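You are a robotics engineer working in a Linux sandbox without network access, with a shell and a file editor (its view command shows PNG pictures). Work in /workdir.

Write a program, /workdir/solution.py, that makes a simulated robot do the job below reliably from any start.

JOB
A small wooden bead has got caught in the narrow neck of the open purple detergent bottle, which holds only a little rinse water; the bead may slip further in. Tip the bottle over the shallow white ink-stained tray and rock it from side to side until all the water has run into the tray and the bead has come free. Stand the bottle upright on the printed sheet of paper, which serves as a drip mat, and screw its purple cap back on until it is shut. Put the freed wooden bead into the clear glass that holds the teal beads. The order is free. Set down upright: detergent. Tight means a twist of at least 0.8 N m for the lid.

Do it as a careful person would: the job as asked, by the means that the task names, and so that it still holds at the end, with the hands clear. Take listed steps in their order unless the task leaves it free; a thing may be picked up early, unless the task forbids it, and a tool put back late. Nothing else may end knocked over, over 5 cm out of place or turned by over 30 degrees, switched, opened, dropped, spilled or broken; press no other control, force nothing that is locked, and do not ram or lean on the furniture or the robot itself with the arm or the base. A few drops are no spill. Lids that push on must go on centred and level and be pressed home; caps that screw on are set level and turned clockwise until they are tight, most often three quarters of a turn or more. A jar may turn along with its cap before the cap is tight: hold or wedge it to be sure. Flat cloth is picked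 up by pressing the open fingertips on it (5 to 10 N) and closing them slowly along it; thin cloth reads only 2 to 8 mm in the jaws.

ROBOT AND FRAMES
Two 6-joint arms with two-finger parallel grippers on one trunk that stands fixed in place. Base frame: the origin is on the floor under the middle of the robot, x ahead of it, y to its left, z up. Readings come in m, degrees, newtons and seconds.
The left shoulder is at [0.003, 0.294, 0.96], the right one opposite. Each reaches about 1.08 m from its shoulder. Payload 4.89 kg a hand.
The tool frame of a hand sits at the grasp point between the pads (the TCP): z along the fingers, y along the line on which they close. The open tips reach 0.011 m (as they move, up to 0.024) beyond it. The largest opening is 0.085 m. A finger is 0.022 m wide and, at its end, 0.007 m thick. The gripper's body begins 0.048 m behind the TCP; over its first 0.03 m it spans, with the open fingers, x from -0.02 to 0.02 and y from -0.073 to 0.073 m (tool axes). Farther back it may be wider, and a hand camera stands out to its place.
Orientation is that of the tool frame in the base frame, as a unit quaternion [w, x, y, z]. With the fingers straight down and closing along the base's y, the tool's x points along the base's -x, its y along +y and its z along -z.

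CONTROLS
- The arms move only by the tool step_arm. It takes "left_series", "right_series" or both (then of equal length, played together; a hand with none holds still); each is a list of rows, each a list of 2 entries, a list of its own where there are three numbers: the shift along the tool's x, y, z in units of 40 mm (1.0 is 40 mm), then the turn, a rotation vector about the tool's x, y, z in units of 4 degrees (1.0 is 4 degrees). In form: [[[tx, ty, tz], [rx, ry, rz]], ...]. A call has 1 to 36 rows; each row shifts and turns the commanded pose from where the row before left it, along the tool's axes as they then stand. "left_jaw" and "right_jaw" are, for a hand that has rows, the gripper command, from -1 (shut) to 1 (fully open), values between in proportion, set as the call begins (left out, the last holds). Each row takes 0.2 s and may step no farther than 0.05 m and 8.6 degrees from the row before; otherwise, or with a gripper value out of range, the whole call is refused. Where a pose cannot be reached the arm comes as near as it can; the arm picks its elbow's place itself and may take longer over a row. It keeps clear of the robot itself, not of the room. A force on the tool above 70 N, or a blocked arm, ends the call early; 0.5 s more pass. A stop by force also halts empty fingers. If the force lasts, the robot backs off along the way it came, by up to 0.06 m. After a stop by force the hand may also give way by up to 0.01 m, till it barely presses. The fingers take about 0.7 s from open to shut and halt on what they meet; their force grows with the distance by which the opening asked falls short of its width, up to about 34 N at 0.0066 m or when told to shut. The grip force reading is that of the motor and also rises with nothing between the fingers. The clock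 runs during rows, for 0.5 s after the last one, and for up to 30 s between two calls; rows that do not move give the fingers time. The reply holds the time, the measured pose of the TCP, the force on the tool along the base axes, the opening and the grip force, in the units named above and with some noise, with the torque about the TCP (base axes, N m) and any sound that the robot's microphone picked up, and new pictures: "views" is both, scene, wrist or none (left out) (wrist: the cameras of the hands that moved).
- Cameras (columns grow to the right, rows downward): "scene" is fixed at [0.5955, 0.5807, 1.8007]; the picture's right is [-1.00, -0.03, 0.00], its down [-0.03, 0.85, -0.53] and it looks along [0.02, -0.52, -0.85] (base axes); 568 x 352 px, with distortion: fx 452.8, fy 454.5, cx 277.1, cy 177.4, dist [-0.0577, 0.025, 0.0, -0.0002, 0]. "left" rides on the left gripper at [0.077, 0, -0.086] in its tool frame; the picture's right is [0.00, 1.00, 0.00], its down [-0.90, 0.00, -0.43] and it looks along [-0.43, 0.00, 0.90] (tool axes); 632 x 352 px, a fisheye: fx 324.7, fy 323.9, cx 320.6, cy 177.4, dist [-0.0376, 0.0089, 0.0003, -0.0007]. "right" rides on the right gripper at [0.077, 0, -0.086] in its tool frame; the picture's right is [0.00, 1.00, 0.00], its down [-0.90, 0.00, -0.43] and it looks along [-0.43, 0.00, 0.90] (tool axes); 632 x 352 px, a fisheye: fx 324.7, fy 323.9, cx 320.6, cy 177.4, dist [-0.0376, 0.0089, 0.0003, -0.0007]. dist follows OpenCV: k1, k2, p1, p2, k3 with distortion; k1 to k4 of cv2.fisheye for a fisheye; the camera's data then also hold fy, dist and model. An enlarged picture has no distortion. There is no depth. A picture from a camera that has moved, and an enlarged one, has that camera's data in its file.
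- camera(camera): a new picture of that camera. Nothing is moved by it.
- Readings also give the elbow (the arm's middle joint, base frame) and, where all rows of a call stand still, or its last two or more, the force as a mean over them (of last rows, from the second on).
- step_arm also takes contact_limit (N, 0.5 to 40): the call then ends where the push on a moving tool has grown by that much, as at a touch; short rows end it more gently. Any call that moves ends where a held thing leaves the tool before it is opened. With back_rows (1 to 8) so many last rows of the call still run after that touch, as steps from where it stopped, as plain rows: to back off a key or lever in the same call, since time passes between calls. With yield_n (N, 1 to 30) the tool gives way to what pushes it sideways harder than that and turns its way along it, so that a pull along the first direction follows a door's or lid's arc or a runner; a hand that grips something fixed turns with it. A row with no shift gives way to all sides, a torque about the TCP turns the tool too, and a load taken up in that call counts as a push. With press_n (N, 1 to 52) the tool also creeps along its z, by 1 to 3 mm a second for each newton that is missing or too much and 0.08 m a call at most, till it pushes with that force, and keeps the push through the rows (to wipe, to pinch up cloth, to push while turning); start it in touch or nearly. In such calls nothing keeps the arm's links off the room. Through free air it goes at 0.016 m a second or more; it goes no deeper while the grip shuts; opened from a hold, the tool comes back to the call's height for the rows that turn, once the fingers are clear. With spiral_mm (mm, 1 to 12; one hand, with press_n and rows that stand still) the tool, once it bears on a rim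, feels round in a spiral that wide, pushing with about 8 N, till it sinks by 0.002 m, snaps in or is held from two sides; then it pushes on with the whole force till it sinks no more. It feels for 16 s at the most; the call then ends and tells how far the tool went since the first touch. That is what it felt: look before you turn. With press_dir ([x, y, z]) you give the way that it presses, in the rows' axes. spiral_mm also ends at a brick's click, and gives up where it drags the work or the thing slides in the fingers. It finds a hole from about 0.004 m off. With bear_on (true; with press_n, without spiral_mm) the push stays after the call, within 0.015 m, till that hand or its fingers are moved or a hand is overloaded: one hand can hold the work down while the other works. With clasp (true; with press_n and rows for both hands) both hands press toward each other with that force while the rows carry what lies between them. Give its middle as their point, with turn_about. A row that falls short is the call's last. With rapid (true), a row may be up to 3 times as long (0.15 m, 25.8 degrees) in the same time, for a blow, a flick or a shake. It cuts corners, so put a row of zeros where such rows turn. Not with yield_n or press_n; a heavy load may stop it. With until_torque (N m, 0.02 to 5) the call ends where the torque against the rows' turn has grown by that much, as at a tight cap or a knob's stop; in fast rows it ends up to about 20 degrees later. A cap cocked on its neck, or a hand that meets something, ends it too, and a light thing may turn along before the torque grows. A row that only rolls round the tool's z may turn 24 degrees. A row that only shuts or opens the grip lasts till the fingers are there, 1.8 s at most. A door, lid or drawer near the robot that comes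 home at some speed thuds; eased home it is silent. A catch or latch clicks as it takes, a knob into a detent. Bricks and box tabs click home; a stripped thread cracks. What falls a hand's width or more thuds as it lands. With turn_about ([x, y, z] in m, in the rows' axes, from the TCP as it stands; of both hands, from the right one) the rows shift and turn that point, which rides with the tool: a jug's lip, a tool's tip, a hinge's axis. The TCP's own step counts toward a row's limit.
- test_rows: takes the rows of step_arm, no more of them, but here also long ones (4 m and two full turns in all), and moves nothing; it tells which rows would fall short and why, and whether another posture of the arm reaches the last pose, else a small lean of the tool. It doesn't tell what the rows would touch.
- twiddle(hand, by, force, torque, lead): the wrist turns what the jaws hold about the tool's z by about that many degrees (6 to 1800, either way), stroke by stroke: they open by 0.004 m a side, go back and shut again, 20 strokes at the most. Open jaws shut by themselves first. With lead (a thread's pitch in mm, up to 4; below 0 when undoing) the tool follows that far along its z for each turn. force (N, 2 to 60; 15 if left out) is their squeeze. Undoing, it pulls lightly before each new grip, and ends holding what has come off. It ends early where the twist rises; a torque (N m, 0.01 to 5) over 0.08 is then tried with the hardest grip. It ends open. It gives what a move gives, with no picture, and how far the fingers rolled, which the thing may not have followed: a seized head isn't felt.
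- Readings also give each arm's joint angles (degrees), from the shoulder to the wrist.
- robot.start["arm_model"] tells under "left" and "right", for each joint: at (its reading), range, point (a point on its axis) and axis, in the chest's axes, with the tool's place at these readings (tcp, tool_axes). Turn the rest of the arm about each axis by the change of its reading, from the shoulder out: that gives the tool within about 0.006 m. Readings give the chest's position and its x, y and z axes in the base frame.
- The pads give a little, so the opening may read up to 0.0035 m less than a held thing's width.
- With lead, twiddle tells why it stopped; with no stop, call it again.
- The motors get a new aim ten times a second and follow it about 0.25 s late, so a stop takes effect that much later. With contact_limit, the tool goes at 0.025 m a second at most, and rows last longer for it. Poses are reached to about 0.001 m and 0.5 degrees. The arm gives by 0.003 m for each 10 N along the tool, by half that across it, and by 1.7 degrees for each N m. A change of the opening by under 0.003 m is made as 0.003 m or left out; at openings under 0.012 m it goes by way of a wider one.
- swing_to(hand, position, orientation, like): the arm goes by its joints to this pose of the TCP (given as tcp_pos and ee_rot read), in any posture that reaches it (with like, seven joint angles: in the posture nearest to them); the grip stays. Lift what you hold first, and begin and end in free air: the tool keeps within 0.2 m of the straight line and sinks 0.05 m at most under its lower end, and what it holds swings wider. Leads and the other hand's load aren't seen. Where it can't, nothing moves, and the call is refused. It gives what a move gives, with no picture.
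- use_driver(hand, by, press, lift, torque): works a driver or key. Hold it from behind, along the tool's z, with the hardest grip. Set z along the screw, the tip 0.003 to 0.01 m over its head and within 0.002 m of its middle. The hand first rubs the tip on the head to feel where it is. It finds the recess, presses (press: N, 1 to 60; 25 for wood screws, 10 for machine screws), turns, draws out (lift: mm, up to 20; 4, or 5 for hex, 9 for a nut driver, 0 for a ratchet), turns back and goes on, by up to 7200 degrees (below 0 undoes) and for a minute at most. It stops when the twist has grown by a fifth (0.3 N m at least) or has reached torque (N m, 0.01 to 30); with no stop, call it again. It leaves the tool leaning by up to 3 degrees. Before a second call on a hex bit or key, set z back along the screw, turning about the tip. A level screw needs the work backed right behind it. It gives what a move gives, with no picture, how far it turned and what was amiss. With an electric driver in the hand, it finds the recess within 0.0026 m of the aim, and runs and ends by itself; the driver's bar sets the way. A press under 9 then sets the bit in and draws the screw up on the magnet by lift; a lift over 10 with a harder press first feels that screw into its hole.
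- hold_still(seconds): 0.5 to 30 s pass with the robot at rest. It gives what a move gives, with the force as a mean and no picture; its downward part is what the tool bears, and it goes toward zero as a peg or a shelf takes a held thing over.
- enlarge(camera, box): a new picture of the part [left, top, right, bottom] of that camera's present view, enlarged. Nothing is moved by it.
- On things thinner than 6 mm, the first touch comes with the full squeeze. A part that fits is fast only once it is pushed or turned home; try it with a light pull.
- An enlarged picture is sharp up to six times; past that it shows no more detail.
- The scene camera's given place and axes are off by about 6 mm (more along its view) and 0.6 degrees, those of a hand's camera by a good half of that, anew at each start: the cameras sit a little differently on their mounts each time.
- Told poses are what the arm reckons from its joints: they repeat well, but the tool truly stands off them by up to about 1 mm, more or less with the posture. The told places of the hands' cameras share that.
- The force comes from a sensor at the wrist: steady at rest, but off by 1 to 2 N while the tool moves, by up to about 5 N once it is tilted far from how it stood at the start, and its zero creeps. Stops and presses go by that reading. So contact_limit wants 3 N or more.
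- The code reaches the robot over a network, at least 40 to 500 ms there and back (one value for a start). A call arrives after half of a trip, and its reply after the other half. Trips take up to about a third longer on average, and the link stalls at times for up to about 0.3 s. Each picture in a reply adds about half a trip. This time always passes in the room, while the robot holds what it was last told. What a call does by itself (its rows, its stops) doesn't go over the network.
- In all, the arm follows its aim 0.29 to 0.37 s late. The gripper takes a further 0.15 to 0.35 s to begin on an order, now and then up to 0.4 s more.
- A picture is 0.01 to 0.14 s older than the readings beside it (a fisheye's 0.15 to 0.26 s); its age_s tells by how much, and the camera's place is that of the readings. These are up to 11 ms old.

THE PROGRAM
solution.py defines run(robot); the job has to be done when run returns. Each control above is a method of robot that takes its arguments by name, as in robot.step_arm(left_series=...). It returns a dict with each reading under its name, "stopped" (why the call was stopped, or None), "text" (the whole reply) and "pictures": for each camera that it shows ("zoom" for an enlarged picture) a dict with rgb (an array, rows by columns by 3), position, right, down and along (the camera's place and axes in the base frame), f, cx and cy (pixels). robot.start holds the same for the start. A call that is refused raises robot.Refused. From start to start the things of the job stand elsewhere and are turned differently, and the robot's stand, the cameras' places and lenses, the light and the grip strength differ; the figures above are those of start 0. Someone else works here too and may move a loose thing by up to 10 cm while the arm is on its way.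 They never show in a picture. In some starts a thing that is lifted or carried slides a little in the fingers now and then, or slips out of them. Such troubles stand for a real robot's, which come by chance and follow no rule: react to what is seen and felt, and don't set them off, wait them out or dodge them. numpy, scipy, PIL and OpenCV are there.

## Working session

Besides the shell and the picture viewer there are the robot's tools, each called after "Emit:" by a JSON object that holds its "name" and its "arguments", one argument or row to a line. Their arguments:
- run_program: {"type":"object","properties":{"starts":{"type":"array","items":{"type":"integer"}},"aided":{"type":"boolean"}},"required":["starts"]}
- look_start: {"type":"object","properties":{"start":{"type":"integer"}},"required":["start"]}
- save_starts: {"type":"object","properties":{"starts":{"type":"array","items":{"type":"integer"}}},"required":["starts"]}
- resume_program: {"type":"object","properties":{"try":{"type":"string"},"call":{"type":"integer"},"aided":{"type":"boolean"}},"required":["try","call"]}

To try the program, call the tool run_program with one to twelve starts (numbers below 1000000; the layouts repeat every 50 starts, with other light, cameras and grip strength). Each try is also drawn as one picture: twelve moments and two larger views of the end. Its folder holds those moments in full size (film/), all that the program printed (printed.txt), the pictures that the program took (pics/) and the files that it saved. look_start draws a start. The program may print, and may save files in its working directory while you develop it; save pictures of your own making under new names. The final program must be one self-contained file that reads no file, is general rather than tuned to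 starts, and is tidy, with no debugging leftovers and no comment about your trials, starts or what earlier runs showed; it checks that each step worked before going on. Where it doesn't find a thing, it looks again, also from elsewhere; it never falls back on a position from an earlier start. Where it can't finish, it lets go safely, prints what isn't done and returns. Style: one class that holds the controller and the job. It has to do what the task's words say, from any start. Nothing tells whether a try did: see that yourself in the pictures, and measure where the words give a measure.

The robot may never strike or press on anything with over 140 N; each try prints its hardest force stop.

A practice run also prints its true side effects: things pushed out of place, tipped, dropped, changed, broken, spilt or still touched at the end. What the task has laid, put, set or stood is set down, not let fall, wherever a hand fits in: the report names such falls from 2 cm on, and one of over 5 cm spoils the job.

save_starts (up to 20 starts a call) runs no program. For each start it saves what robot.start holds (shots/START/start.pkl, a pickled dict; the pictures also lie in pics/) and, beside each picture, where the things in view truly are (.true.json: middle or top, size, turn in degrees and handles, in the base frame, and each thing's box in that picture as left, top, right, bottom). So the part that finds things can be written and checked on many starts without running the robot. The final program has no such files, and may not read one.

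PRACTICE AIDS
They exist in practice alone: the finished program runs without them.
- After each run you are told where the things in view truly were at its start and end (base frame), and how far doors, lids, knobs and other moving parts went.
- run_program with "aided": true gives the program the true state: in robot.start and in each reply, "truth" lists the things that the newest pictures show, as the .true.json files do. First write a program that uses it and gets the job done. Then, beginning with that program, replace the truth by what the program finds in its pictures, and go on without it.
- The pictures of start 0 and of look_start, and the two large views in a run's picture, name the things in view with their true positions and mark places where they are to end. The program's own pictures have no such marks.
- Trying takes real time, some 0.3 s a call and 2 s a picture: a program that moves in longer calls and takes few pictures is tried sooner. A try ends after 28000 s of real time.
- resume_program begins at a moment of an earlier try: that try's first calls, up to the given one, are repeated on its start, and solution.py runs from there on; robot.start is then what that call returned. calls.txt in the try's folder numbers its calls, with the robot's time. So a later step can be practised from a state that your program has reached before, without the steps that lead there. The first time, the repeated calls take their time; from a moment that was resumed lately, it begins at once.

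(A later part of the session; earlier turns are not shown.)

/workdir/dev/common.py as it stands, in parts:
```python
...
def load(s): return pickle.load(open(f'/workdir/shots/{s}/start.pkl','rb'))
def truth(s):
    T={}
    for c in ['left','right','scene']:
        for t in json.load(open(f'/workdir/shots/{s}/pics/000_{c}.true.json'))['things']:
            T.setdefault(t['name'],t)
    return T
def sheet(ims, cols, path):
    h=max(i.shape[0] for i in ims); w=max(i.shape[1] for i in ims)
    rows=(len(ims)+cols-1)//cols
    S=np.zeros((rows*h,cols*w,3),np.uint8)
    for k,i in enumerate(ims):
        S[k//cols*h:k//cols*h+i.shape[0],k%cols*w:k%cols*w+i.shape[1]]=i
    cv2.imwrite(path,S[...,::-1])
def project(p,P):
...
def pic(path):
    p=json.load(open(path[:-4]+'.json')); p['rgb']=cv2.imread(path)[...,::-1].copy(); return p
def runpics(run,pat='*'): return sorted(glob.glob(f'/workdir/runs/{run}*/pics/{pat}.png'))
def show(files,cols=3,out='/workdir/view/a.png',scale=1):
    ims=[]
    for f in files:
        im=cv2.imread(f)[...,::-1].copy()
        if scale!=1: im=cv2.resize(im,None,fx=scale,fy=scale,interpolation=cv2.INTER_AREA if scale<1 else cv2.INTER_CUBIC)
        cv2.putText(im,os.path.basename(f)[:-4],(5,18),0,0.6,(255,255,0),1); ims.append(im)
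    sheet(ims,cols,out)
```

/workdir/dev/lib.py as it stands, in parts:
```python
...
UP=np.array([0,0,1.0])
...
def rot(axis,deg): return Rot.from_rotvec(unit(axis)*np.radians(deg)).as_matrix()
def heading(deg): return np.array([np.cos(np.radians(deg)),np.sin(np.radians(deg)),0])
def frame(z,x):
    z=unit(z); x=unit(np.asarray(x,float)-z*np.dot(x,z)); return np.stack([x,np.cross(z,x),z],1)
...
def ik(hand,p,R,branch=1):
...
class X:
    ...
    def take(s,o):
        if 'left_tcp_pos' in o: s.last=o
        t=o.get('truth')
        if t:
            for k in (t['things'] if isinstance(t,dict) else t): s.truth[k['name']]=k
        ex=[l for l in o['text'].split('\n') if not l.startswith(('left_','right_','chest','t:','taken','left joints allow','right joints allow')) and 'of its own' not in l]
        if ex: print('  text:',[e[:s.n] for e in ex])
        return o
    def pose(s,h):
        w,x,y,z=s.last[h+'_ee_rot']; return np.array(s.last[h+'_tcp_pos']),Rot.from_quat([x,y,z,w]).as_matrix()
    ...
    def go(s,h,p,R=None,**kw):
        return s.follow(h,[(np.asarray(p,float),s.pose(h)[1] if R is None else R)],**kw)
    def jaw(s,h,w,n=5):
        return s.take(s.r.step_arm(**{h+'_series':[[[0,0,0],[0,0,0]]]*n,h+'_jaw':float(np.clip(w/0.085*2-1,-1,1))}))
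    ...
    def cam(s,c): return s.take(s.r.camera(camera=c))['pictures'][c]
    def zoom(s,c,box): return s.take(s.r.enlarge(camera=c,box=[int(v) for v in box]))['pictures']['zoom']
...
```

Emit:
{"name": "resume_program", "arguments": {
  "try": "runs/010_start5",
  "call": 46,
  "aided": true
}}

```text
start 5: the program ran to its end; ended at 129 s after 46 calls; force stops 0; side effects: detergent/cap is still touched; detergent is still touched; picture: runs/011_start5/film.png
truly, at the start (base frame, m): laundry detergent middle [0.849, 0.108, 0.881], turned -162.0 degrees; mixing tray middle [0.58, 0.132, 0.748], turned 100.0 degrees; paper sheet middle [1.011, -0.212, 0.74], its own corners [[0.835, -0.222, 0.74], [0.977, -0.385, 0.74], [1.187, -0.202, 0.74], [1.046, -0.039, 0.74]], 100% lying open; wooden bead middle [0.859, 0.111, 0.99], turned 108.0 degrees; bead jar middle [0.585, 0.4, 0.786], turned -40.0 degrees
truly, at the end (base frame, m): laundry detergent middle [0.758, 0.132, 0.882], turned -135.0 degrees; mixing tray middle [0.58, 0.132, 0.748], turned 100.0 degrees; paper sheet middle [1.011, -0.212, 0.74], its own corners [[0.835, -0.222, 0.74], [0.977, -0.385, 0.74], [1.187, -0.202, 0.74], [1.046, -0.039, 0.74]], 100% lying open; bead jar middle [0.585, 0.4, 0.786], turned -40.0 degrees; lid middle [0.76, 0.131, 1.008], turned 90.0 degrees
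.05, -0.06, -0.3] RM [0.08, -0.34, 0.41] [-1.0, 2.4, 0.2] q6 -90.6
-4 [0.7608, 0.1304, 1.0146] F [-0.6, -0.8, 0.2] M [0.1, -0.03, -0.46] RM [0.16, -0.25, 0.36] [0.4, 0.6, -1.4] q6 -88.6 [0.761, 0.13, 1.007] 57.0 0 [0.761, 0.13, 0.882] -140.0 0
-5 [0.7609, 0.1307, 1.0148] F [-3.1, 0.5, 0.6] M [0.04, 0.05, -0.67] RM [0.19, -0.13, 0.43] [2.6, -1.5, -1.3] q6 -87.1
-6 [0.7604, 0.1308, 1.0149] F [-4.9, 2.4, 0.4] M [0.18, 0.26, -0.82] RM [0.3, -0.07, 0.44] [4.3, -3.3, -1.1] q6 -85.2
-7 [0.76, 0.1309, 1.015] F [-6.0, 2.9, 1.0] M [0.19, 0.36, -0.95] RM [0.32, -0.01, 0.41] [5.7, -4.3, -1.3] q6 -83.6
-8 [0.7599, 0.1314, 1.0152] F [-7.5, 3.2, 1.3] M [0.18, 0.37, -1.03] RM [0.35, 0.12, 0.43] [7.3, -4.4, -0.8] q6 -81.7 [0.76, 0.131, 1.007] 63.0 1 [0.758, 0.132, 0.882] -134.0 1
-9 [0.7595, 0.1314, 1.0153] F [-7.7, 4.2, 2.5] M [0.16, 0.41, -1.08] RM [0.38, 0.14, 0.36] [7.8, -5.3, -1.0] q6 -79.9
-10 [0.7599, 0.1313, 1.0153] F [-8.6, 3.9, 3.0] M [0.24, 0.3, -0.94] RM [0.42, 0.17, 0.26] [8.3, -4.6, -0.9] q6 -77.7
-11 [0.7598, 0.1313, 1.0154] F [-8.0, 3.7, 2.8] M [0.23, 0.31, -0.76] RM [0.45, 0.16, 0.16] [7.2, -4.3, -0.8] q6 -75.1
-12 [0.7599, 0.1313, 1.0154] F [-7.9, 3.8, 2.8] M [0.17, 0.28, -0.61] RM [0.44, 0.16, 0.04] [7.2, -3.2, -0.9] q6 -72.9 [0.76, 0.131, 1.007] 71.0 1 [0.758, 0.133, 0.882] -134.0 1
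-13 [0.7597, 0.1316, 1.0153] F [-7.7, 2.6, 2.6] M [0.16, 0.3, -0.47] RM [0.37, 0.18, -0.03] [6.7, -2.3, -0.6] q6 -70.9
-14 [0.7598, 0.1316, 1.0154] F [-7.5, 2.5, 2.8] M [0.2, 0.29, -0.31] RM [0.43, 0.15, -0.15] [6.6, -1.7, -0.9] q6 -68.4
-15 [0.7597, 0.1314, 1.0154] F [-7.0, 2.8, 2.6] M [0.21, 0.32, -0.14] RM [0.4, 0.2, -0.29] [6.0, -1.8, -0.3] q6 -66.1
-16 [0.7594, 0.1314, 1.0154] F [-5.6, 2.5, 2.2] M [0.17, 0.29, -0.06] RM [0.44, 0.06, -0.29] [5.2, -1.5, -1.1] q6 -63.8 [0.76, 0.131, 1.007] 80.0 1 [0.758, 0.133, 0.882] -135.0 1
-17 [0.7596, 0.1314, 1.0154] F [-5.9, 2.5, 2.5] M [0.18, 0.29, -0.07] RM [0.44, 0.06, -0.32] [5.3, -1.2, -1.0] q6 -62.0
-18 [0.7598, 0.1309, 1.0154] F [-5.9, 2.2, 2.5] M [0.03, 0.21, -0.07] RM [0.49, 0.09, -0.33] [5.1, -2.0, -0.8] q6 -60.0
-19 [0.7597, 0.131, 1.0154] F [-5.7, 3.5, 3.2] M [0.23, 0.36, -0.06] RM [0.5, -0.09, -0.28] [5.1, -2.0, -1.5] q6 -57.8
-20 [0.7599, 0.1314, 1.0154] F [-6.7, 2.3, 2.5] M [0.09, 0.17, -0.01] RM [0.59, 0.2, -0.28] [5.6, -1.2, -1.0] q6 -56.0 [0.76, 0.131, 1.008] 88.0 1 [0.758, 0.133, 0.882] -135.0 1
-21 [0.7596, 0.1314, 1.0154] F [-5.4, 2.3, 2.5] M [0.14, 0.24, -0.05] RM [0.46, -0.03, -0.25] [4.9, -1.3, -0.8] q6 -54.2
```

```bash
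cd /workdir; cat runs/011*/printed.txt
```

```text
0 [0.7611, 0.1301, 1.0148] F [-0.9, 0.3, 7.8] M [0.02, 0.03, 0.06] RM [0.14, -0.18, -0.08] [-1.1, -0.2, -4.1] q6 -53.8 [0.761, 0.13, 1.007] 91.0 0 [0.761, 0.13, 0.882] -140.0 0
  text: ['stopped in row 8 (left hand): the torque grew by the amount asked; the commanded pose is now the measured one']
seat [0.761, 0.1305, 1.0146] F [-1.0, 1.4, 1.1] M [0.05, 0.03, -0.53] RM [0.21, -0.1, 0.36] [0.4, -1.5, -3.3] q6 -79.2 [0.761, 0.131, 1.007] 66.0 0 [0.761, 0.131, 0.882] -139.0 0
0 [0.7609, 0.1305, 1.0146] F [-0.2, 0.2, 0.2] M [-0.01, -0.05, -0.05] RM [0.23, -0.2, 0.08] [-1.0, -0.2, -1.9] q6 -79.7 [0.761, 0.131, 1.007] 66.0 0 [0.761, 0.131, 0.882] -139.0 0
1 [0.7614, 0.13, 1.0145] F [1.0, -1.4, 0.3] M [-0.08, -0.03, 0.59] RM [0.16, -0.24, -0.39] [-1.7, 1.3, -1.9] q6 -81.0
2 [0.7614, 0.1301, 1.0147] F [1.1, -3.0, 0.1] M [-0.07, -0.01, 0.65] RM [0.02, -0.23, -0.41] [-1.9, 2.8, -1.3] q6 -82.8
3 [0.7616, 0.13, 1.0147] F [1.2, -4.3, 0.2] M [-0.19, -0.08, 0.72] RM [-0.02, -0.22, -0.4] [-2.3, 3.5, -1.1] q6 -84.7 [0.762, 0.13, 1.007] 61.0 0 [0.762, 0.129, 0.882] -142.0 0
4 [0.7619, 0.1295, 1.0147] F [2.3, -4.6, 0.0] M [-0.29, -0.1, 0.76] RM [-0.02, -0.29, -0.38] [-3.0, 4.2, -1.0] q6 -86.6
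5 [0.7622, 0.1287, 1.0146] F [1.7, -5.3, -0.2] M [-0.28, -0.09, 0.77] RM [-0.12, -0.36, -0.4] [-2.2, 5.2, -1.4] q6 -88.5
6 [0.7621, 0.1288, 1.0147] F [1.9, -6.4, -0.3] M [-0.29, -0.13, 0.89] RM [-0.18, -0.27, -0.4] [-2.8, 6.3, -0.6] q6 -90.1 [0.762, 0.129, 1.007] 55.0 1 [0.763, 0.127, 0.882] -145.0 1
7 [0.7624, 0.1284, 1.0147] F [2.9, -7.2, 0.7] M [-0.41, -0.26, 0.97] RM [-0.15, -0.23, -0.42] [-3.6, 7.3, -0.4] q6 -92.4
8 [0.7624, 0.1281, 1.015] F [3.2, -8.2, 0.1] M [-0.49, -0.37, 1.02] RM [-0.27, -0.29, -0.39] [-4.1, 7.8, 0.0] q6 -94.1
9 [0.7625, 0.1282, 1.015] F [3.3, -8.5, 0.4] M [-0.48, -0.34, 1.12] RM [-0.3, -0.25, -0.47] [-4.7, 9.3, 0.4] q6 -96.0 [0.762, 0.128, 1.007] 49.0 1 [0.763, 0.126, 0.882] -147.0 1
tight [0.7625, 0.1282, 1.015] F [3.3, -8.5, 0.4] M [-0.48, -0.34, 1.12] RM [-0.3, -0.25, -0.47] [-4.7, 9.3, 0.4] q6 -96.0 [0.762, 0.128, 1.007] 49.0 1 [0.763, 0.126, 0.882] -147.0 1
0 [0.7624, 0.1284, 1.015] F [3.0, -7.9, 0.6] M [-0.38, -0.32, 0.43] RM [-0.32, -0.33, 0.07] [-2.6, 7.0, -0.1] q6 -95.2 [0.762, 0.128, 1.007] 50.0 1 [0.764, 0.126, 0.882] -146.0 1
-1 [0.7619, 0.129, 1.015] F [3.2, -5.6, -0.2] M [-0.58, -0.44, 0.17] RM [0.05, -0.22, 0.2] [-3.6, 5.0, -0.1] q6 -94.1
-2 [0.7619, 0.1295, 1.0149] F [1.2, -3.3, 1.2] M [-0.2, -0.02, -0.27] RM [0.08, -0.42, 0.39] [-1.1, 3.0, -1.1] q6 -92.3
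-3 [0.7615, 0.1297, 1.0147] F [0.5, -3.5, 0.2] M [-0.05, -0.06, -0.3] RM [0.08, -0.34, 0.41] [-1.0, 2.4, 0.2] q6 -90.6
-4 [0.7608, 0.1304, 1.0146] F [-0.6, -0.8, 0.2] M [0.1, -0.03, -0.46] RM [0.16, -0.25, 0.36] [0.4, 0.6, -1.4] q6 -88.6 [0.761, 0.13, 1.007] 57.0 0 [0.761, 0.13, 0.882] -140.0 0
-5 [0.7609, 0.1307, 1.0148] F [-3.1, 0.5, 0.6] M [0.04, 0.05, -0.67] RM [0.19, -0.13, 0.43] [2.6, -1.5, -1.3] q6 -87.1
-6 [0.7604, 0.1308, 1.0149] F [-4.9, 2.4, 0.4] M [0.18, 0.26, -0.82] RM [0.3, -0.07, 0.44] [4.3, -3.3, -1.1] q6 -85.2
-7 [0.76, 0.1309, 1.015] F [-6.0, 2.9, 1.0] M [0.19, 0.36, -0.95] RM [0.32, -0.01, 0.41] [5.7, -4.3, -1.3] q6 -83.6
-8 [0.7599, 0.1314, 1.0152] F [-7.5, 3.2, 1.3] M [0.18, 0.37, -1.03] RM [0.35, 0.12, 0.43] [7.3, -4.4, -0.8] q6 -81.7 [0.76, 0.131, 1.007] 63.0 1 [0.758, 0.132, 0.882] -134.0 1
-9 [0.7595, 0.1314, 1.0153] F [-7.7, 4.2, 2.5] M [0.16, 0.41, -1.08] RM [0.38, 0.14, 0.36] [7.8, -5.3, -1.0] q6 -79.9
-10 [0.7599, 0.1313, 1.0153] F [-8.6, 3.9, 3.0] M [0.24, 0.3, -0.94] RM [0.42, 0.17, 0.26] [8.3, -4.6, -0.9] q6 -77.7
-11 [0.7598, 0.1313, 1.0154] F [-8.0, 3.7, 2.8] M [0.23, 0.31, -0.76] RM [0.45, 0.16, 0.16] [7.2, -4.3, -0.8] q6 -75.1
-12 [0.7599, 0.1313, 1.0154] F [-7.9, 3.8, 2.8] M [0.17, 0.28, -0.61] RM [0.44, 0.16, 0.04] [7.2, -3.2, -0.9] q6 -72.9 [0.76, 0.131, 1.007] 71.0 1 [0.758, 0.133, 0.882] -134.0 1
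-13 [0.7597, 0.1316, 1.0153] F [-7.7, 2.6, 2.6] M [0.16, 0.3, -0.47] RM [0.37, 0.18, -0.03] [6.7, -2.3, -0.6] q6 -70.9
-14 [0.7598, 0.1316, 1.0154] F [-7.5, 2.5, 2.8] M [0.2, 0.29, -0.31] RM [0.43, 0.15, -0.15] [6.6, -1.7, -0.9] q6 -68.4
-15 [0.7597, 0.1314, 1.0154] F [-7.0, 2.8, 2.6] M [0.21, 0.32, -0.14] RM [0.4, 0.2, -0.29] [6.0, -1.8, -0.3] q6 -66.1
-16 [0.7594, 0.1314, 1.0154] F [-5.6, 2.5, 2.2] M [0.17, 0.29, -0.06] RM [0.44, 0.06, -0.29] [5.2, -1.5, -1.1] q6 -63.8 [0.76, 0.131, 1.007] 80.0 1 [0.758, 0.133, 0.882] -135.0 1
-17 [0.7596, 0.1314, 1.0154] F [-5.9, 2.5, 2.5] M [0.18, 0.29, -0.07] RM [0.44, 0.06, -0.32] [5.3, -1.2, -1.0] q6 -62.0
-18 [0.7598, 0.1309, 1.0154] F [-5.9, 2.2, 2.5] M [0.03, 0.21, -0.07] RM [0.49, 0.09, -0.33] [5.1, -2.0, -0.8] q6 -60.0
-19 [0.7597, 0.131, 1.0154] F [-5.7, 3.5, 3.2] M [0.23, 0.36, -0.06] RM [0.5, -0.09, -0.28] [5.1, -2.0, -1.5] q6 -57.8
-20 [0.7599, 0.1314, 1.0154] F [-6.7, 2.3, 2.5] M [0.09, 0.17, -0.01] RM [0.59, 0.2, -0.28] [5.6, -1.2, -1.0] q6 -56.0 [0.76, 0.131, 1.008] 88.0 1 [0.758, 0.133, 0.882] -135.0 1
-21 [0.7596, 0.1314, 1.0154] F [-5.4, 2.3, 2.5] M [0.14, 0.24, -0.05] RM [0.46, -0.03, -0.25] [4.9, -1.3, -0.8] q6 -54.2
```

```bash
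cd /workdir
cd dev; cat > e9.py <<'E'
def run(robot):
    x=X(robot); x.n=200
    def st(tag):
        x.cam('scene'); b=x.truth['laundry detergent']; print(tag,b['centre'],b['yaw'],b['tilt'],x.truth['wooden bead']['centre'],x.last['left_grip_width'])
    b=x.truth['laundry detergent']; c=np.array([*b['centre'][:2],0.74]); yaw=b['yaw']
    h=np.degrees(np.arctan2(c[1]-0.42,c[0]-0.06)); t=np.radians(35)
    R=frame(heading(h)*np.sin(t)-UP*np.cos(t),UP); P=c+[0,0,0.258]
    print(ik('left',P,R),ik('left',P,rot(R[:,2],180)@R))
    R=rot(R[:,2],180)@R
    x.go('left',P-0.1*R[:,2],R); x.cam('left'); x.go('left',P,R,step=0.015); x.jaw('left',0,6); x.cam('left'); st('closed')
    x.go('left',P+[0,0,0.01],R,step=0.005); st('lift')
    c2=np.array([0.8,0.1,0.74+0.258]); R2=rot(UP,70)@R
    x.go('left',c2+[0,0,0.01],R2,step=0.01,turn=4); st('turned')
    x.go('left',c2+[0,0,0.05],R2,step=0.01,turn=4)
    for amp in (0.5,1,2,3):
        d=(R2.T@heading(b['yaw']+70)*amp).tolist(); n=[-v for v in d]; z=[0,0,0]
        x.take(robot.step_arm(left_series=[[d,z],[n,z],[n,z],[d,z],[d,z],[n,z],[z,z]],rapid=True)); st(('shake',amp))
    for amp in (1,2,3):
        d=(R2.T@UP*amp).tolist(); n=[-v for v in d]; z=[0,0,0]
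        x.take(robot.step_arm(left_series=[[d,z],[n,z],[d,z],[n,z],[z,z]],rapid=True)); st(('vshake',amp))
    x.go('left',c2,R2,step=0.005); x.jaw('left',0.085);x.go('left',c2-0.1*R2[:,2],R2,step=0.02); st('free'); x.cam('left')
E
cat lib.py e9.py > ../solution.py
```

```text
(no output)
```

Emit:
{"name": "run_program", "arguments": {
  "starts": [0],
  "aided": true
}}

```text
start 0: the program ran to its end; ended at 40 s after 30 calls; force stops 0; side effects: none; picture: runs/012_start0/film.png
truly, at the start (base frame, m): laundry detergent middle [0.942, 0.075, 0.881], turned 33.0 degrees; mixing tray middle [0.811, 0.227, 0.748], turned -144.0 degrees; paper sheet middle [1.082, -0.283, 0.74], its own corners [[0.906, -0.293, 0.74], [1.047, -0.456, 0.74], [1.258, -0.273, 0.74], [1.116, -0.11, 0.74]], 100% lying open; wooden bead middle [0.933, 0.069, 0.99], turned -57.0 degrees; bead jar middle [0.484, 0.202, 0.786], turned 44.0 degrees
truly, at the end (base frame, m): laundry detergent middle [0.797, 0.095, 0.881], turned 103.0 degrees; mixing tray middle [0.797, 0.243, 0.748], turned -156.0 degrees; paper sheet middle [1.082, -0.283, 0.74], its own corners [[0.906, -0.293, 0.74], [1.047, -0.456, 0.74], [1.258, -0.273, 0.74], [1.116, -0.11, 0.74]], 100% lying open; wooden bead middle [0.79, 0.106, 0.99], turned 23.0 degrees; bead jar middle [0.484, 0.202, 0.786], turned 44.0 degrees; lid middle [0.757, -0.092, 0.76], turned -45.0 degrees
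[ 11.82034636  51.42356904  51.18940465 137.2387444   84.543429
 172.15911295] [ 11.82034636  51.42356904  51.18940465 137.2387444   84.543429
  -7.84088705]
closed [0.941, 0.075, 0.881] 34.0 0 [0.933, 0.07, 0.99] 0.0521
lift [0.94, 0.075, 0.882] 34.0 1 [0.933, 0.07, 0.991] 0.0521
turned [0.8, 0.1, 0.888] 103.0 0 [0.802, 0.091, 0.997] 0.0517
('shake', 0.5) [0.8, 0.099, 0.927] 104.0 0 [0.802, 0.09, 1.036] 0.0517
('shake', 1) [0.8, 0.099, 0.927] 104.0 0 [0.802, 0.09, 1.036] 0.0517
('shake', 2) [0.799, 0.099, 0.926] 104.0 0 [0.799, 0.1, 1.035] 0.0517
('shake', 3) [0.799, 0.099, 0.926] 104.0 1 [0.797, 0.112, 1.035] 0.0517
('vshake', 1) [0.799, 0.098, 0.927] 104.0 1 [0.797, 0.112, 1.035] 0.0517
('vshake', 2) [0.799, 0.098, 0.928] 104.0 1 [0.796, 0.112, 1.036] 0.0517
('vshake', 3) [0.799, 0.098, 0.928] 104.0 1 [0.795, 0.112, 1.036] 0.0517
free [0.797, 0.095, 0.881] 103.0 0 [0.79, 0.106, 0.99] 0.0851
```

```bash
cd /workdir/dev; python3 -c "
from common import *
f=runpics('012','*left')[1:]; show(f,3,scale=0.85)"
```

```text
(no output)
```

View /workdir/view/a.png

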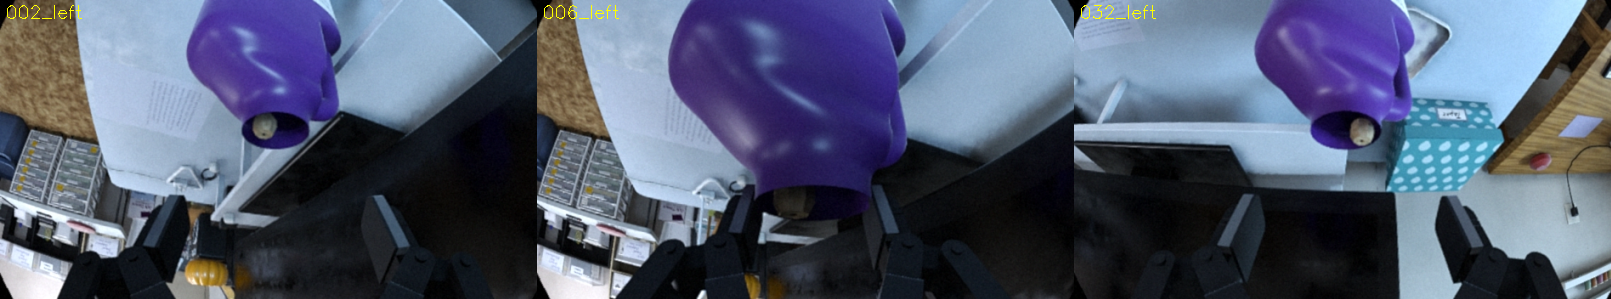

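```bash
cd /workdir/dev
cat > furn.py <<'E'
from common import *
r2=np.sqrt(.5)
def W(u,v,z): return np.array([(u+v)*r2,(v-u)*r2,z])
def box(im,p,u0,u1,v0,v1,z0,z1,col,s):
    C=np.array([[W(u,v,z) for u,v in((u0,v0),(u1,v0),(u1,v1),(u0,v1))] for z in (z0,z1)])
    E=[(C[k,i],C[k,(i+1)%4]) for k in (0,1) for i in range(4)]+[(C[0,i],C[1,i]) for i in range(4)]
    for a,b in E:
        P=a+np.linspace(0,1,30)[:,None]*(b-a); P=P[(P-p['position'])@np.array(p['along'])>0.05]
        if len(P)>1: cv2.polylines(im,[(project(p,P)*s).astype(np.int32)],False,col,1)
ps=[load(4)['pictures']['scene'],load(6)['pictures']['scene'],pic('/workdir/runs/012_start0/pics/032_left.png'),pic('/workdir/runs/004_start5/pics/008_left.png')]
ims=[]
for p in ps:
    s=1.35; im=cv2.resize((255*(p['rgb']/255.)**0.6).astype(np.uint8),None,fx=s,fy=s)
    box(im,p,0.0,1.5,0.40,1.15,0.72,0.74,(255,0,0),s)
    box(im,p,0.33,1.2,0.85,1.05,0.74,0.85,(0,255,0),s)
    box(im,p,0.2,1.3,1.0,1.05,0.88,1.5,(255,255,0),s)
    box(im,p,0.06,0.26,0.87,1.13,0.74,0.84,(255,0,255),s)
    ims.append(im)
sheet(ims,2,'../view/a.png')
E
python3 furn.py
```

```text
(no output)
```

View /workdir/view/a.png

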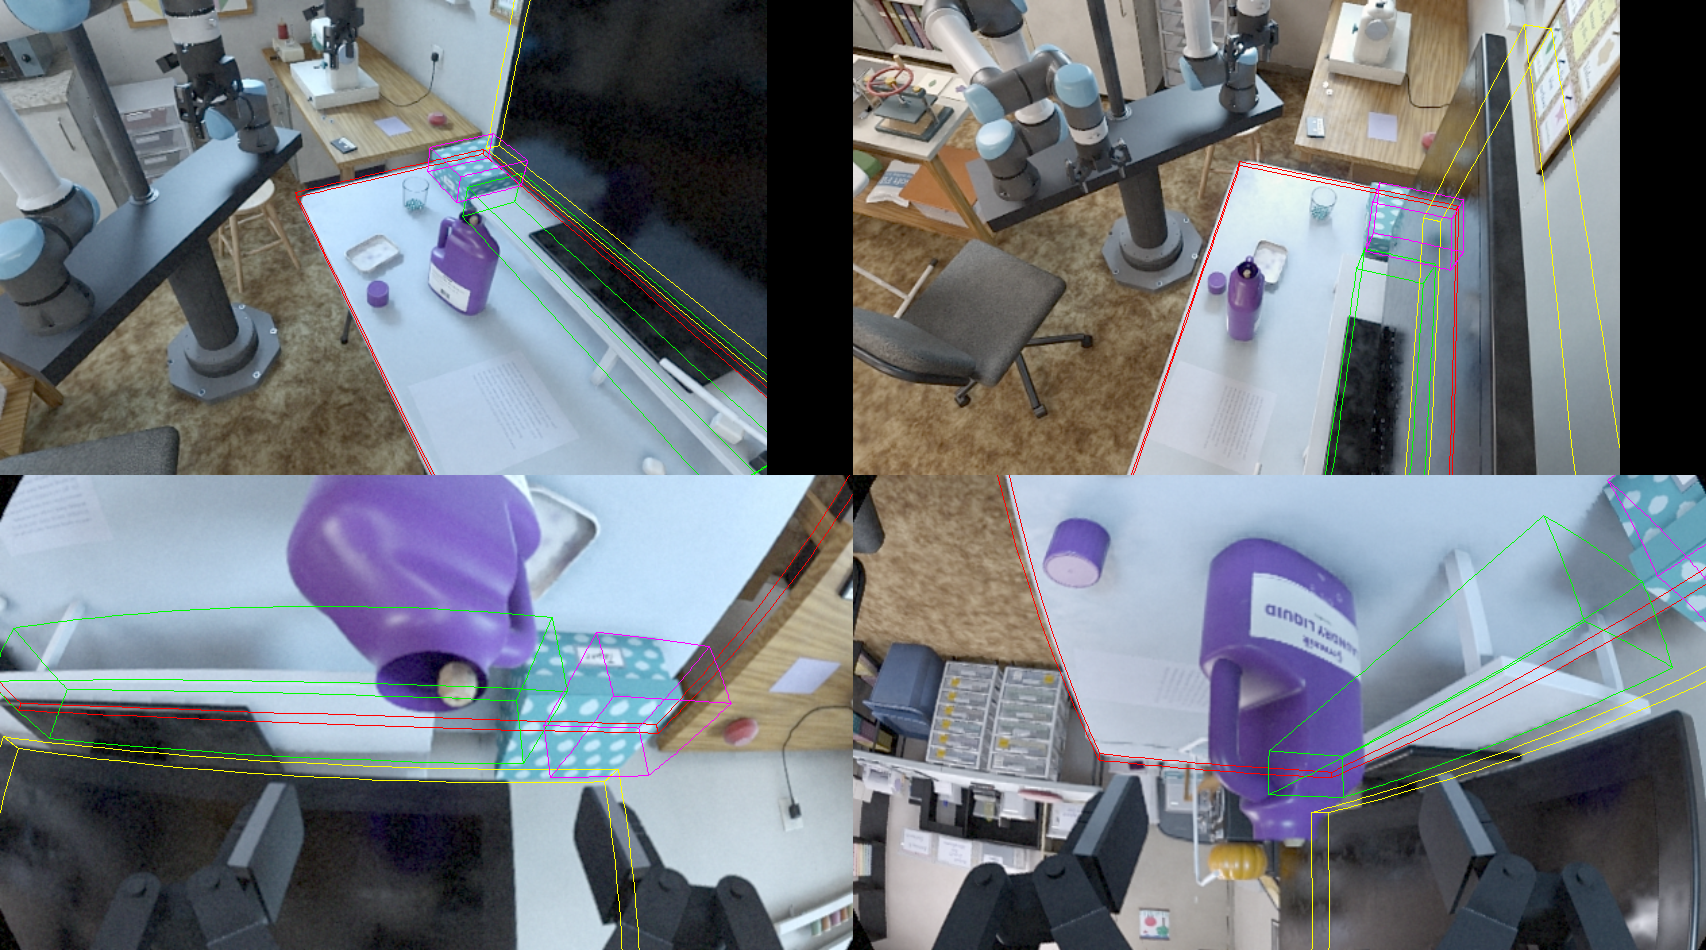

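```bash
cd /workdir/dev; cat > tri.py <<'E'
from common import *
from scipy.optimize import least_squares
ps=[load(4)['pictures']['scene'],load(6)['pictures']['scene'],pic('/workdir/runs/012_start0/pics/032_left.png'),pic('/workdir/runs/004_start5/pics/008_left.png')]
def tri(name,obs):
    r=least_squares(lambda P:np.concatenate([project(ps[i],P)-np.array(uv)/1.35 for i,uv in obs]),[0.9,0.3,0.85])
    x,y,z=r.x; print(name,'u %.3f v %.3f z %.3f'%((x-y)*.7071,(x+y)*.7071,z),r.fun.round(1))
tri('riser FL',[(1,(490,253)),(3,(649,184)),(2,(432,200))])
tri('riser BL',[(3,(795,232)),(2,(430,278))])
tri('monitor BL',[(2,(510,303)),(3,(832,237)),(0,(497,158))])
tri('leg foot',[(3,(603,76)),(2,(410,130))])
tri('box FR',[(0,(461,212)),(3,(780,110))])
E
python3 tri.py; python3 - <<'E'
import sys; sys.path.insert(0,'/workdir/dev')
from common import *
r=np.sqrt(.5)
for n in ['laundry detergent','mixing tray','bead jar']:
    A=np.array([truth(s)[n]['centre'][:2] for s in range(40)]); u=(A[:,0]-A[:,1])*r; v=(A[:,0]+A[:,1])*r
    print(n,u.min().round(3),u.max().round(3),v.min().round(3),v.max().round(3))
for s in range(40):
    T=truth(s); c=lambda n:np.array(T[n]['centre'][:2])
    if min(np.linalg.norm(c('mixing tray')-c('bead jar')),np.linalg.norm(c('mixing tray')-c('laundry detergent')))<0.2: print(s,np.linalg.norm(c('mixing tray')-c('bead jar')).round(3),np.linalg.norm(c('mixing tray')-c('laundry detergent')).round(3))
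E
```

```text
riser FL u 0.454 v 0.858 z 0.832 [13.5 26.9 -9.7  4.  17.1  1.5]
riser BL u 0.453 v 1.203 z 0.811 [ -8.9 -12.    2.7  17.1]
monitor BL u 0.334 v 1.022 z 0.897 [13.9  6.6 -9.1 -3.7 16.2  3.5]
leg foot u 0.506 v 0.914 z 0.647 [ 5.9  6.2  0.3 -9.6]
box FR u 0.295 v 0.894 z 0.815 [  8.2 -18.   -4.2  -3.4]
laundry detergent 0.47 0.703 0.484 0.791
mixing tray 0.129 0.465 0.482 0.8
bead jar 0.026 0.312 0.445 0.771
1 0.198 0.265
2 0.352 0.17
3 0.177 0.232
6 0.262 0.188
11 0.199 0.413
12 0.163 0.434
13 0.201 0.182
14 0.164 0.429
18 0.186 0.352
23 0.191 0.366
25 0.184 0.514
26 0.141 0.213
27 0.174 0.443
30 0.166 0.226
31 0.148 0.283
34 0.181 0.24
37 0.196 0.44
```

```bash
cd /workdir/dev; cat >> common.py <<'E'
def deskview(p,z,u0=-0.05,u1=1.25,v0=0.35,v1=1.2,res=0.0025):
    U,V=np.meshgrid(np.arange(u0,u1,res),np.arange(v1,v0,-res)); r=np.sqrt(.5)
    P=np.stack([(U+V)*r,(V-U)*r,np.full_like(U,z)],-1); uv=project(p,P).astype(np.float32)
    im=cv2.remap(p['rgb'],uv[...,0],uv[...,1],cv2.INTER_LINEAR)
    return im
E
python3 -c "
from common import *
ims=[]
for s in [0,1,4,5,6,7,8,13,15,20,24,34]:
    im=deskview(load(s)['pictures']['scene'],0.85); im=(255*(im/255.)**0.6).astype(np.uint8)
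    for v in (0.8,0.9,1.0): cv2.line(im,(0,int((1.2-v)/0.0025)),(600,int((1.2-v)/0.0025)),(255,255,0))
    for u in (0.3,0.4): cv2.line(im,(int((u+.05)/0.0025),0),(int((u+.05)/0.0025),400),(255,255,0))
    cv2.putText(im,str(s),(5,25),0,0.9,(255,0,0),2); ims.append(im)
sheet(ims,3,'../view/a.png')"
```

```text
(no output)
```

View /workdir/view/a.png

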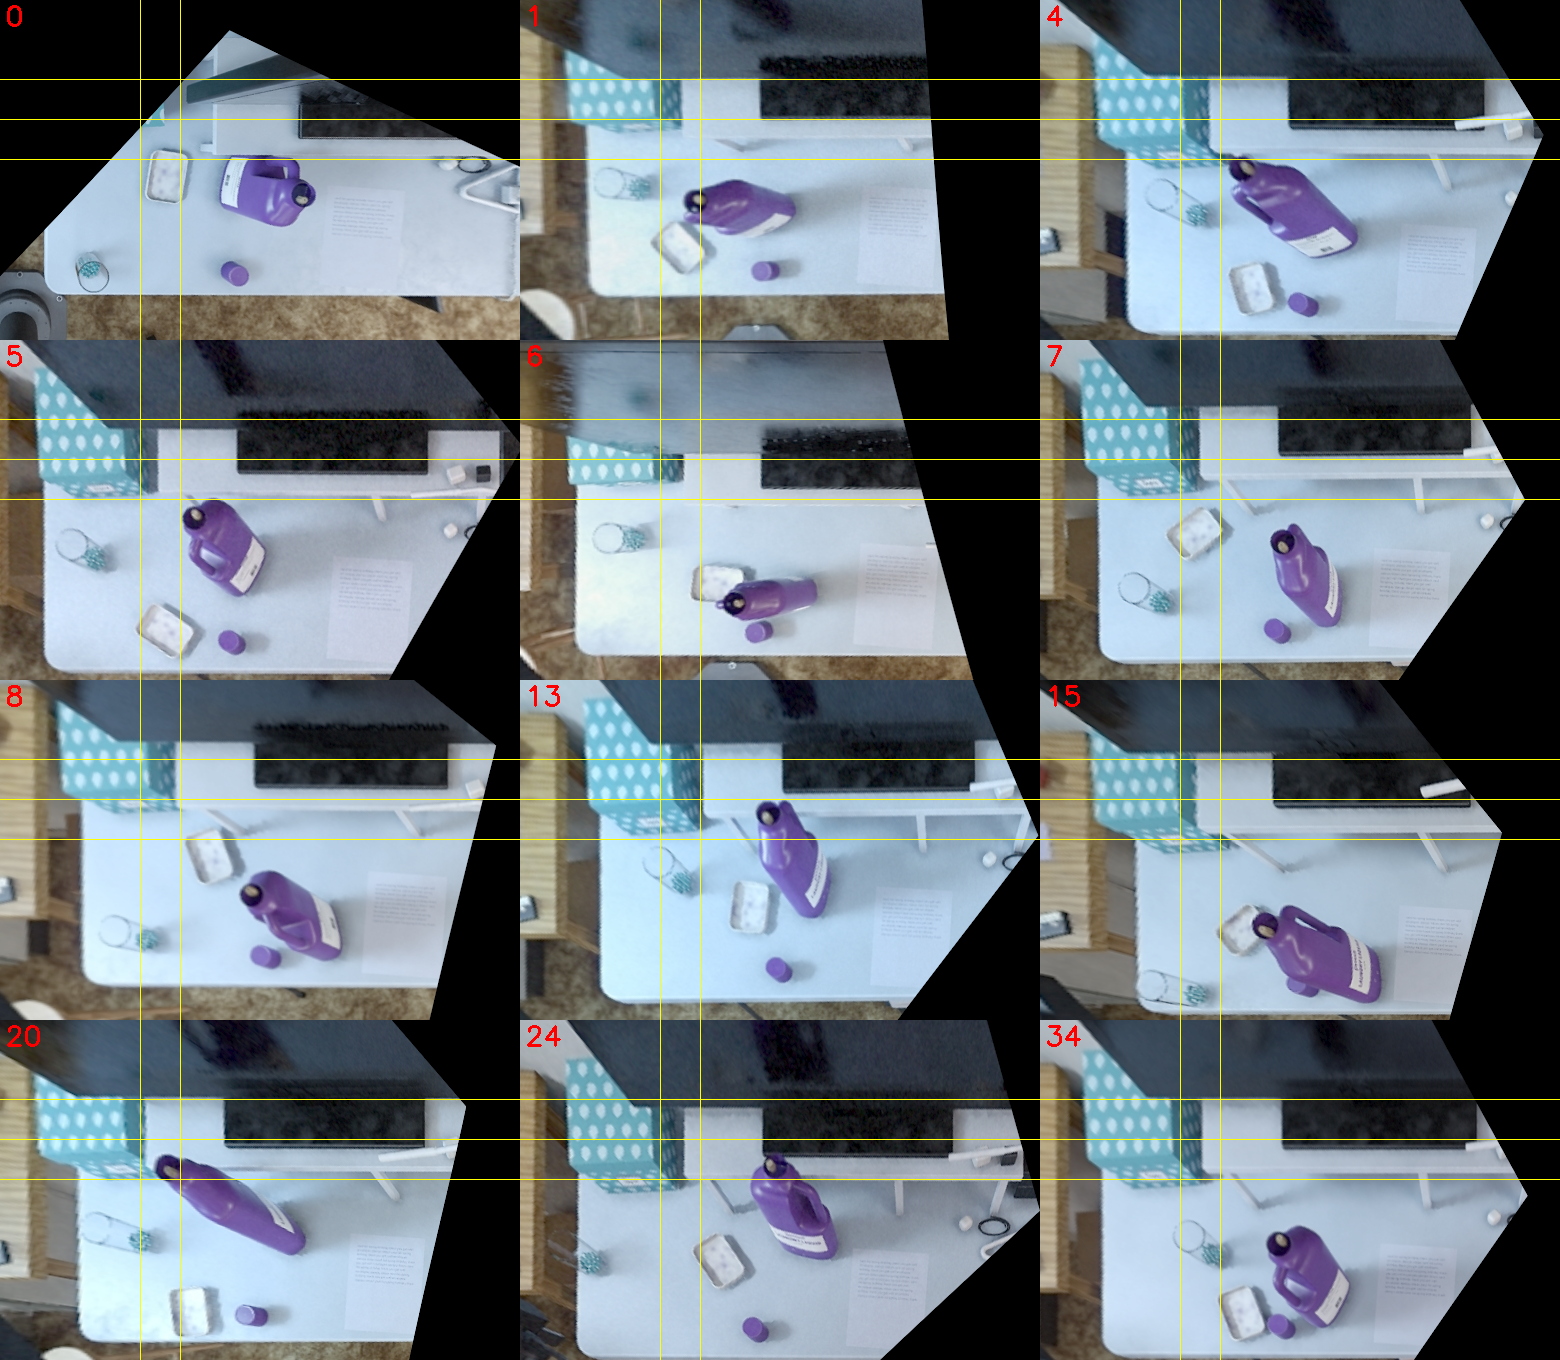

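```bash
cd /workdir/dev; cat >> common.py <<'E'
def shift(s): return np.array([*(np.array(truth(s%50)['paper sheet']['centre'][:2])-[1.011,-0.212]),0])
def inroom(p,s):
    p=dict(p); p['position']=np.array(p['position'])-shift(s); return p
E
sed -i "s#^ps=.*#ps=[inroom(load(4)['pictures']['scene'],4),inroom(load(6)['pictures']['scene'],6),inroom(pic('/workdir/runs/012_start0/pics/032_left.png'),0),inroom(pic('/workdir/runs/004_start5/pics/008_left.png'),5)]#" tri.py furn.py; python3 tri.py
python3 -c "
from common import *
import warnings; warnings.simplefilter('ignore')
out=[]
for z in (0.74,0.84,0.86,0.90):
    S=[]
    for s in range(40):
        im=deskview(inroom(load(s)['pictures']['scene'],s),z,-0.1,1.5,0.3,1.25,0.002).astype(np.float32); im[im.sum(2)==0]=np.nan; S.append(im)
    im=np.nan_to_num(np.nanmedian(S,0)); im=(255*(im/255.)**0.6).astype(np.uint8)
    for v in (0.4,0.8,0.9,1.0): cv2.line(im,(0,int((1.25-v)/0.002)),(900,int((1.25-v)/0.002)),(255,255,0))
    for u in (0,0.3,1.0): cv2.line(im,(int((u+.1)/0.002),0),(int((u+.1)/0.002),500),(255,255,0))
    cv2.putText(im,str(z),(5,25),0,0.9,(255,0,0),2); out.append(im)
sheet(out,2,'../view/a.png')"
```

```text
riser FL u 0.381 v 0.796 z 0.872 [ 1.5  1.5  0.2  1.4  0.9 -1.8]
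riser BL u 0.366 v 1.006 z 0.878 [-6.2 -7.2  2.7 11.3]
monitor BL u 0.288 v 0.919 z 0.928 [-1.   1.9  0.5 -0.6 -2.6  2.5]
leg foot u 0.405 v 0.805 z 0.757 [  5.8   6.    0.3 -10.2]
box FR u 0.283 v 0.859 z 0.836 [  7.  -15.5  -3.4  -2.7]
```

View /workdir/view/a.png

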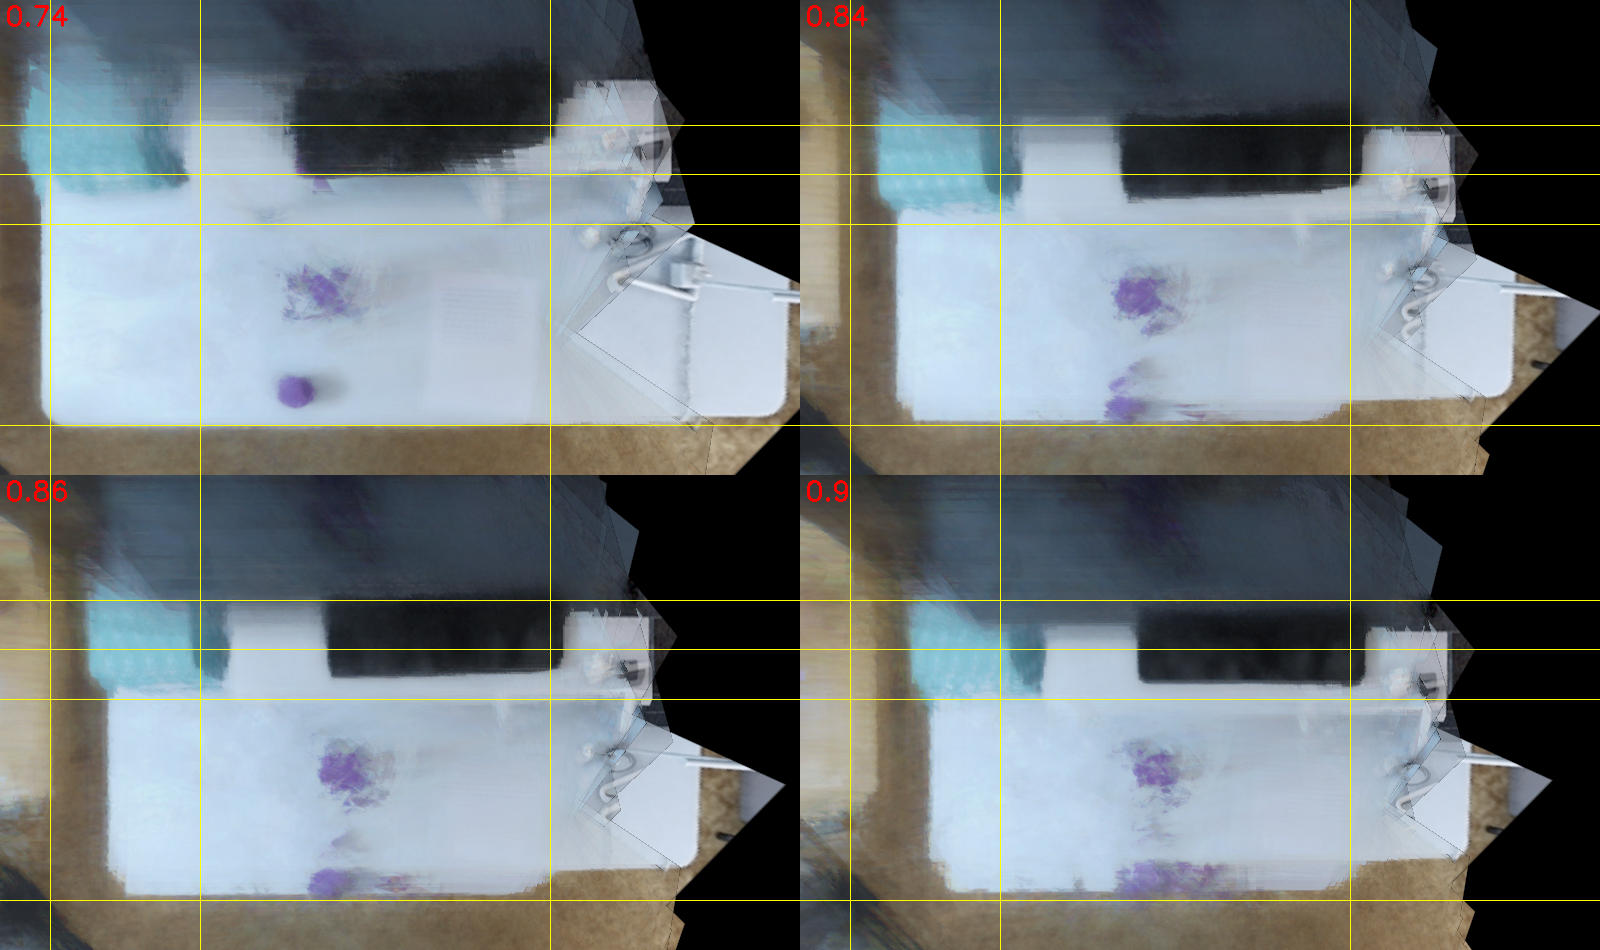

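```bash
cd /workdir/dev
cat > e10.py <<'E'
def run(robot):
    x=X(robot); x.n=60
    bead=np.array([0.59,0.158,0.753]); jar=np.array([0.585,0.4,0.74])
    def st(tag):
        x.cam('left'); print(tag,x.last['left_tcp_pos'],x.last['left_force'],x.last['left_grip_width'],x.truth['wooden bead']['centre'],x.truth['bead jar']['centre'],x.truth['mixing tray']['centre'])
    x.go('right',[0.85,-0.15,1.0])
    R=frame(-UP,heading(190))
    x.go('left',bead+[0,0,0.2],R); st('a')
    x.go('left',bead+[0,0,0.07],R,jaw=-0.1); st('b')
    x.go('left',bead+[0,0,0.005],R,step=0.003,contact_limit=4); st('touch'); z=x.pose('left')[0][2]
    x.go('left',[*bead[:2],z+0.005],R); x.jaw('left',0); st('closed')
    x.go('left',bead+[0,0,0.15],R,step=0.02); x.go('left',jar+[0,0,0.2],R,step=0.02); st('over jar')
    x.go('left',jar+[0,0,0.125],R,step=0.02); st('mouth')
    x.go('left',jar+[0,0,0.035],R,step=0.003,contact_limit=4); st('in'); 
    p=x.cam('scene'); uv=project(p,jar+[0,0,0.1]); x.zoom('scene',[uv[0]-50,uv[1]-40,uv[0]+50,uv[1]+40])
    P=x.pose('left')[0]; x.go('left',P+[0,0,0.006],R); x.jaw('left',0.026); st('open')
    x.go('left',jar+[0,0,0.18],R,step=0.01); st('out')
E
cat lib.py e10.py > ../solution.py; tail -1 ../runs/006_start5/calls.txt
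```

```text
67 115.8 s enlarge
```

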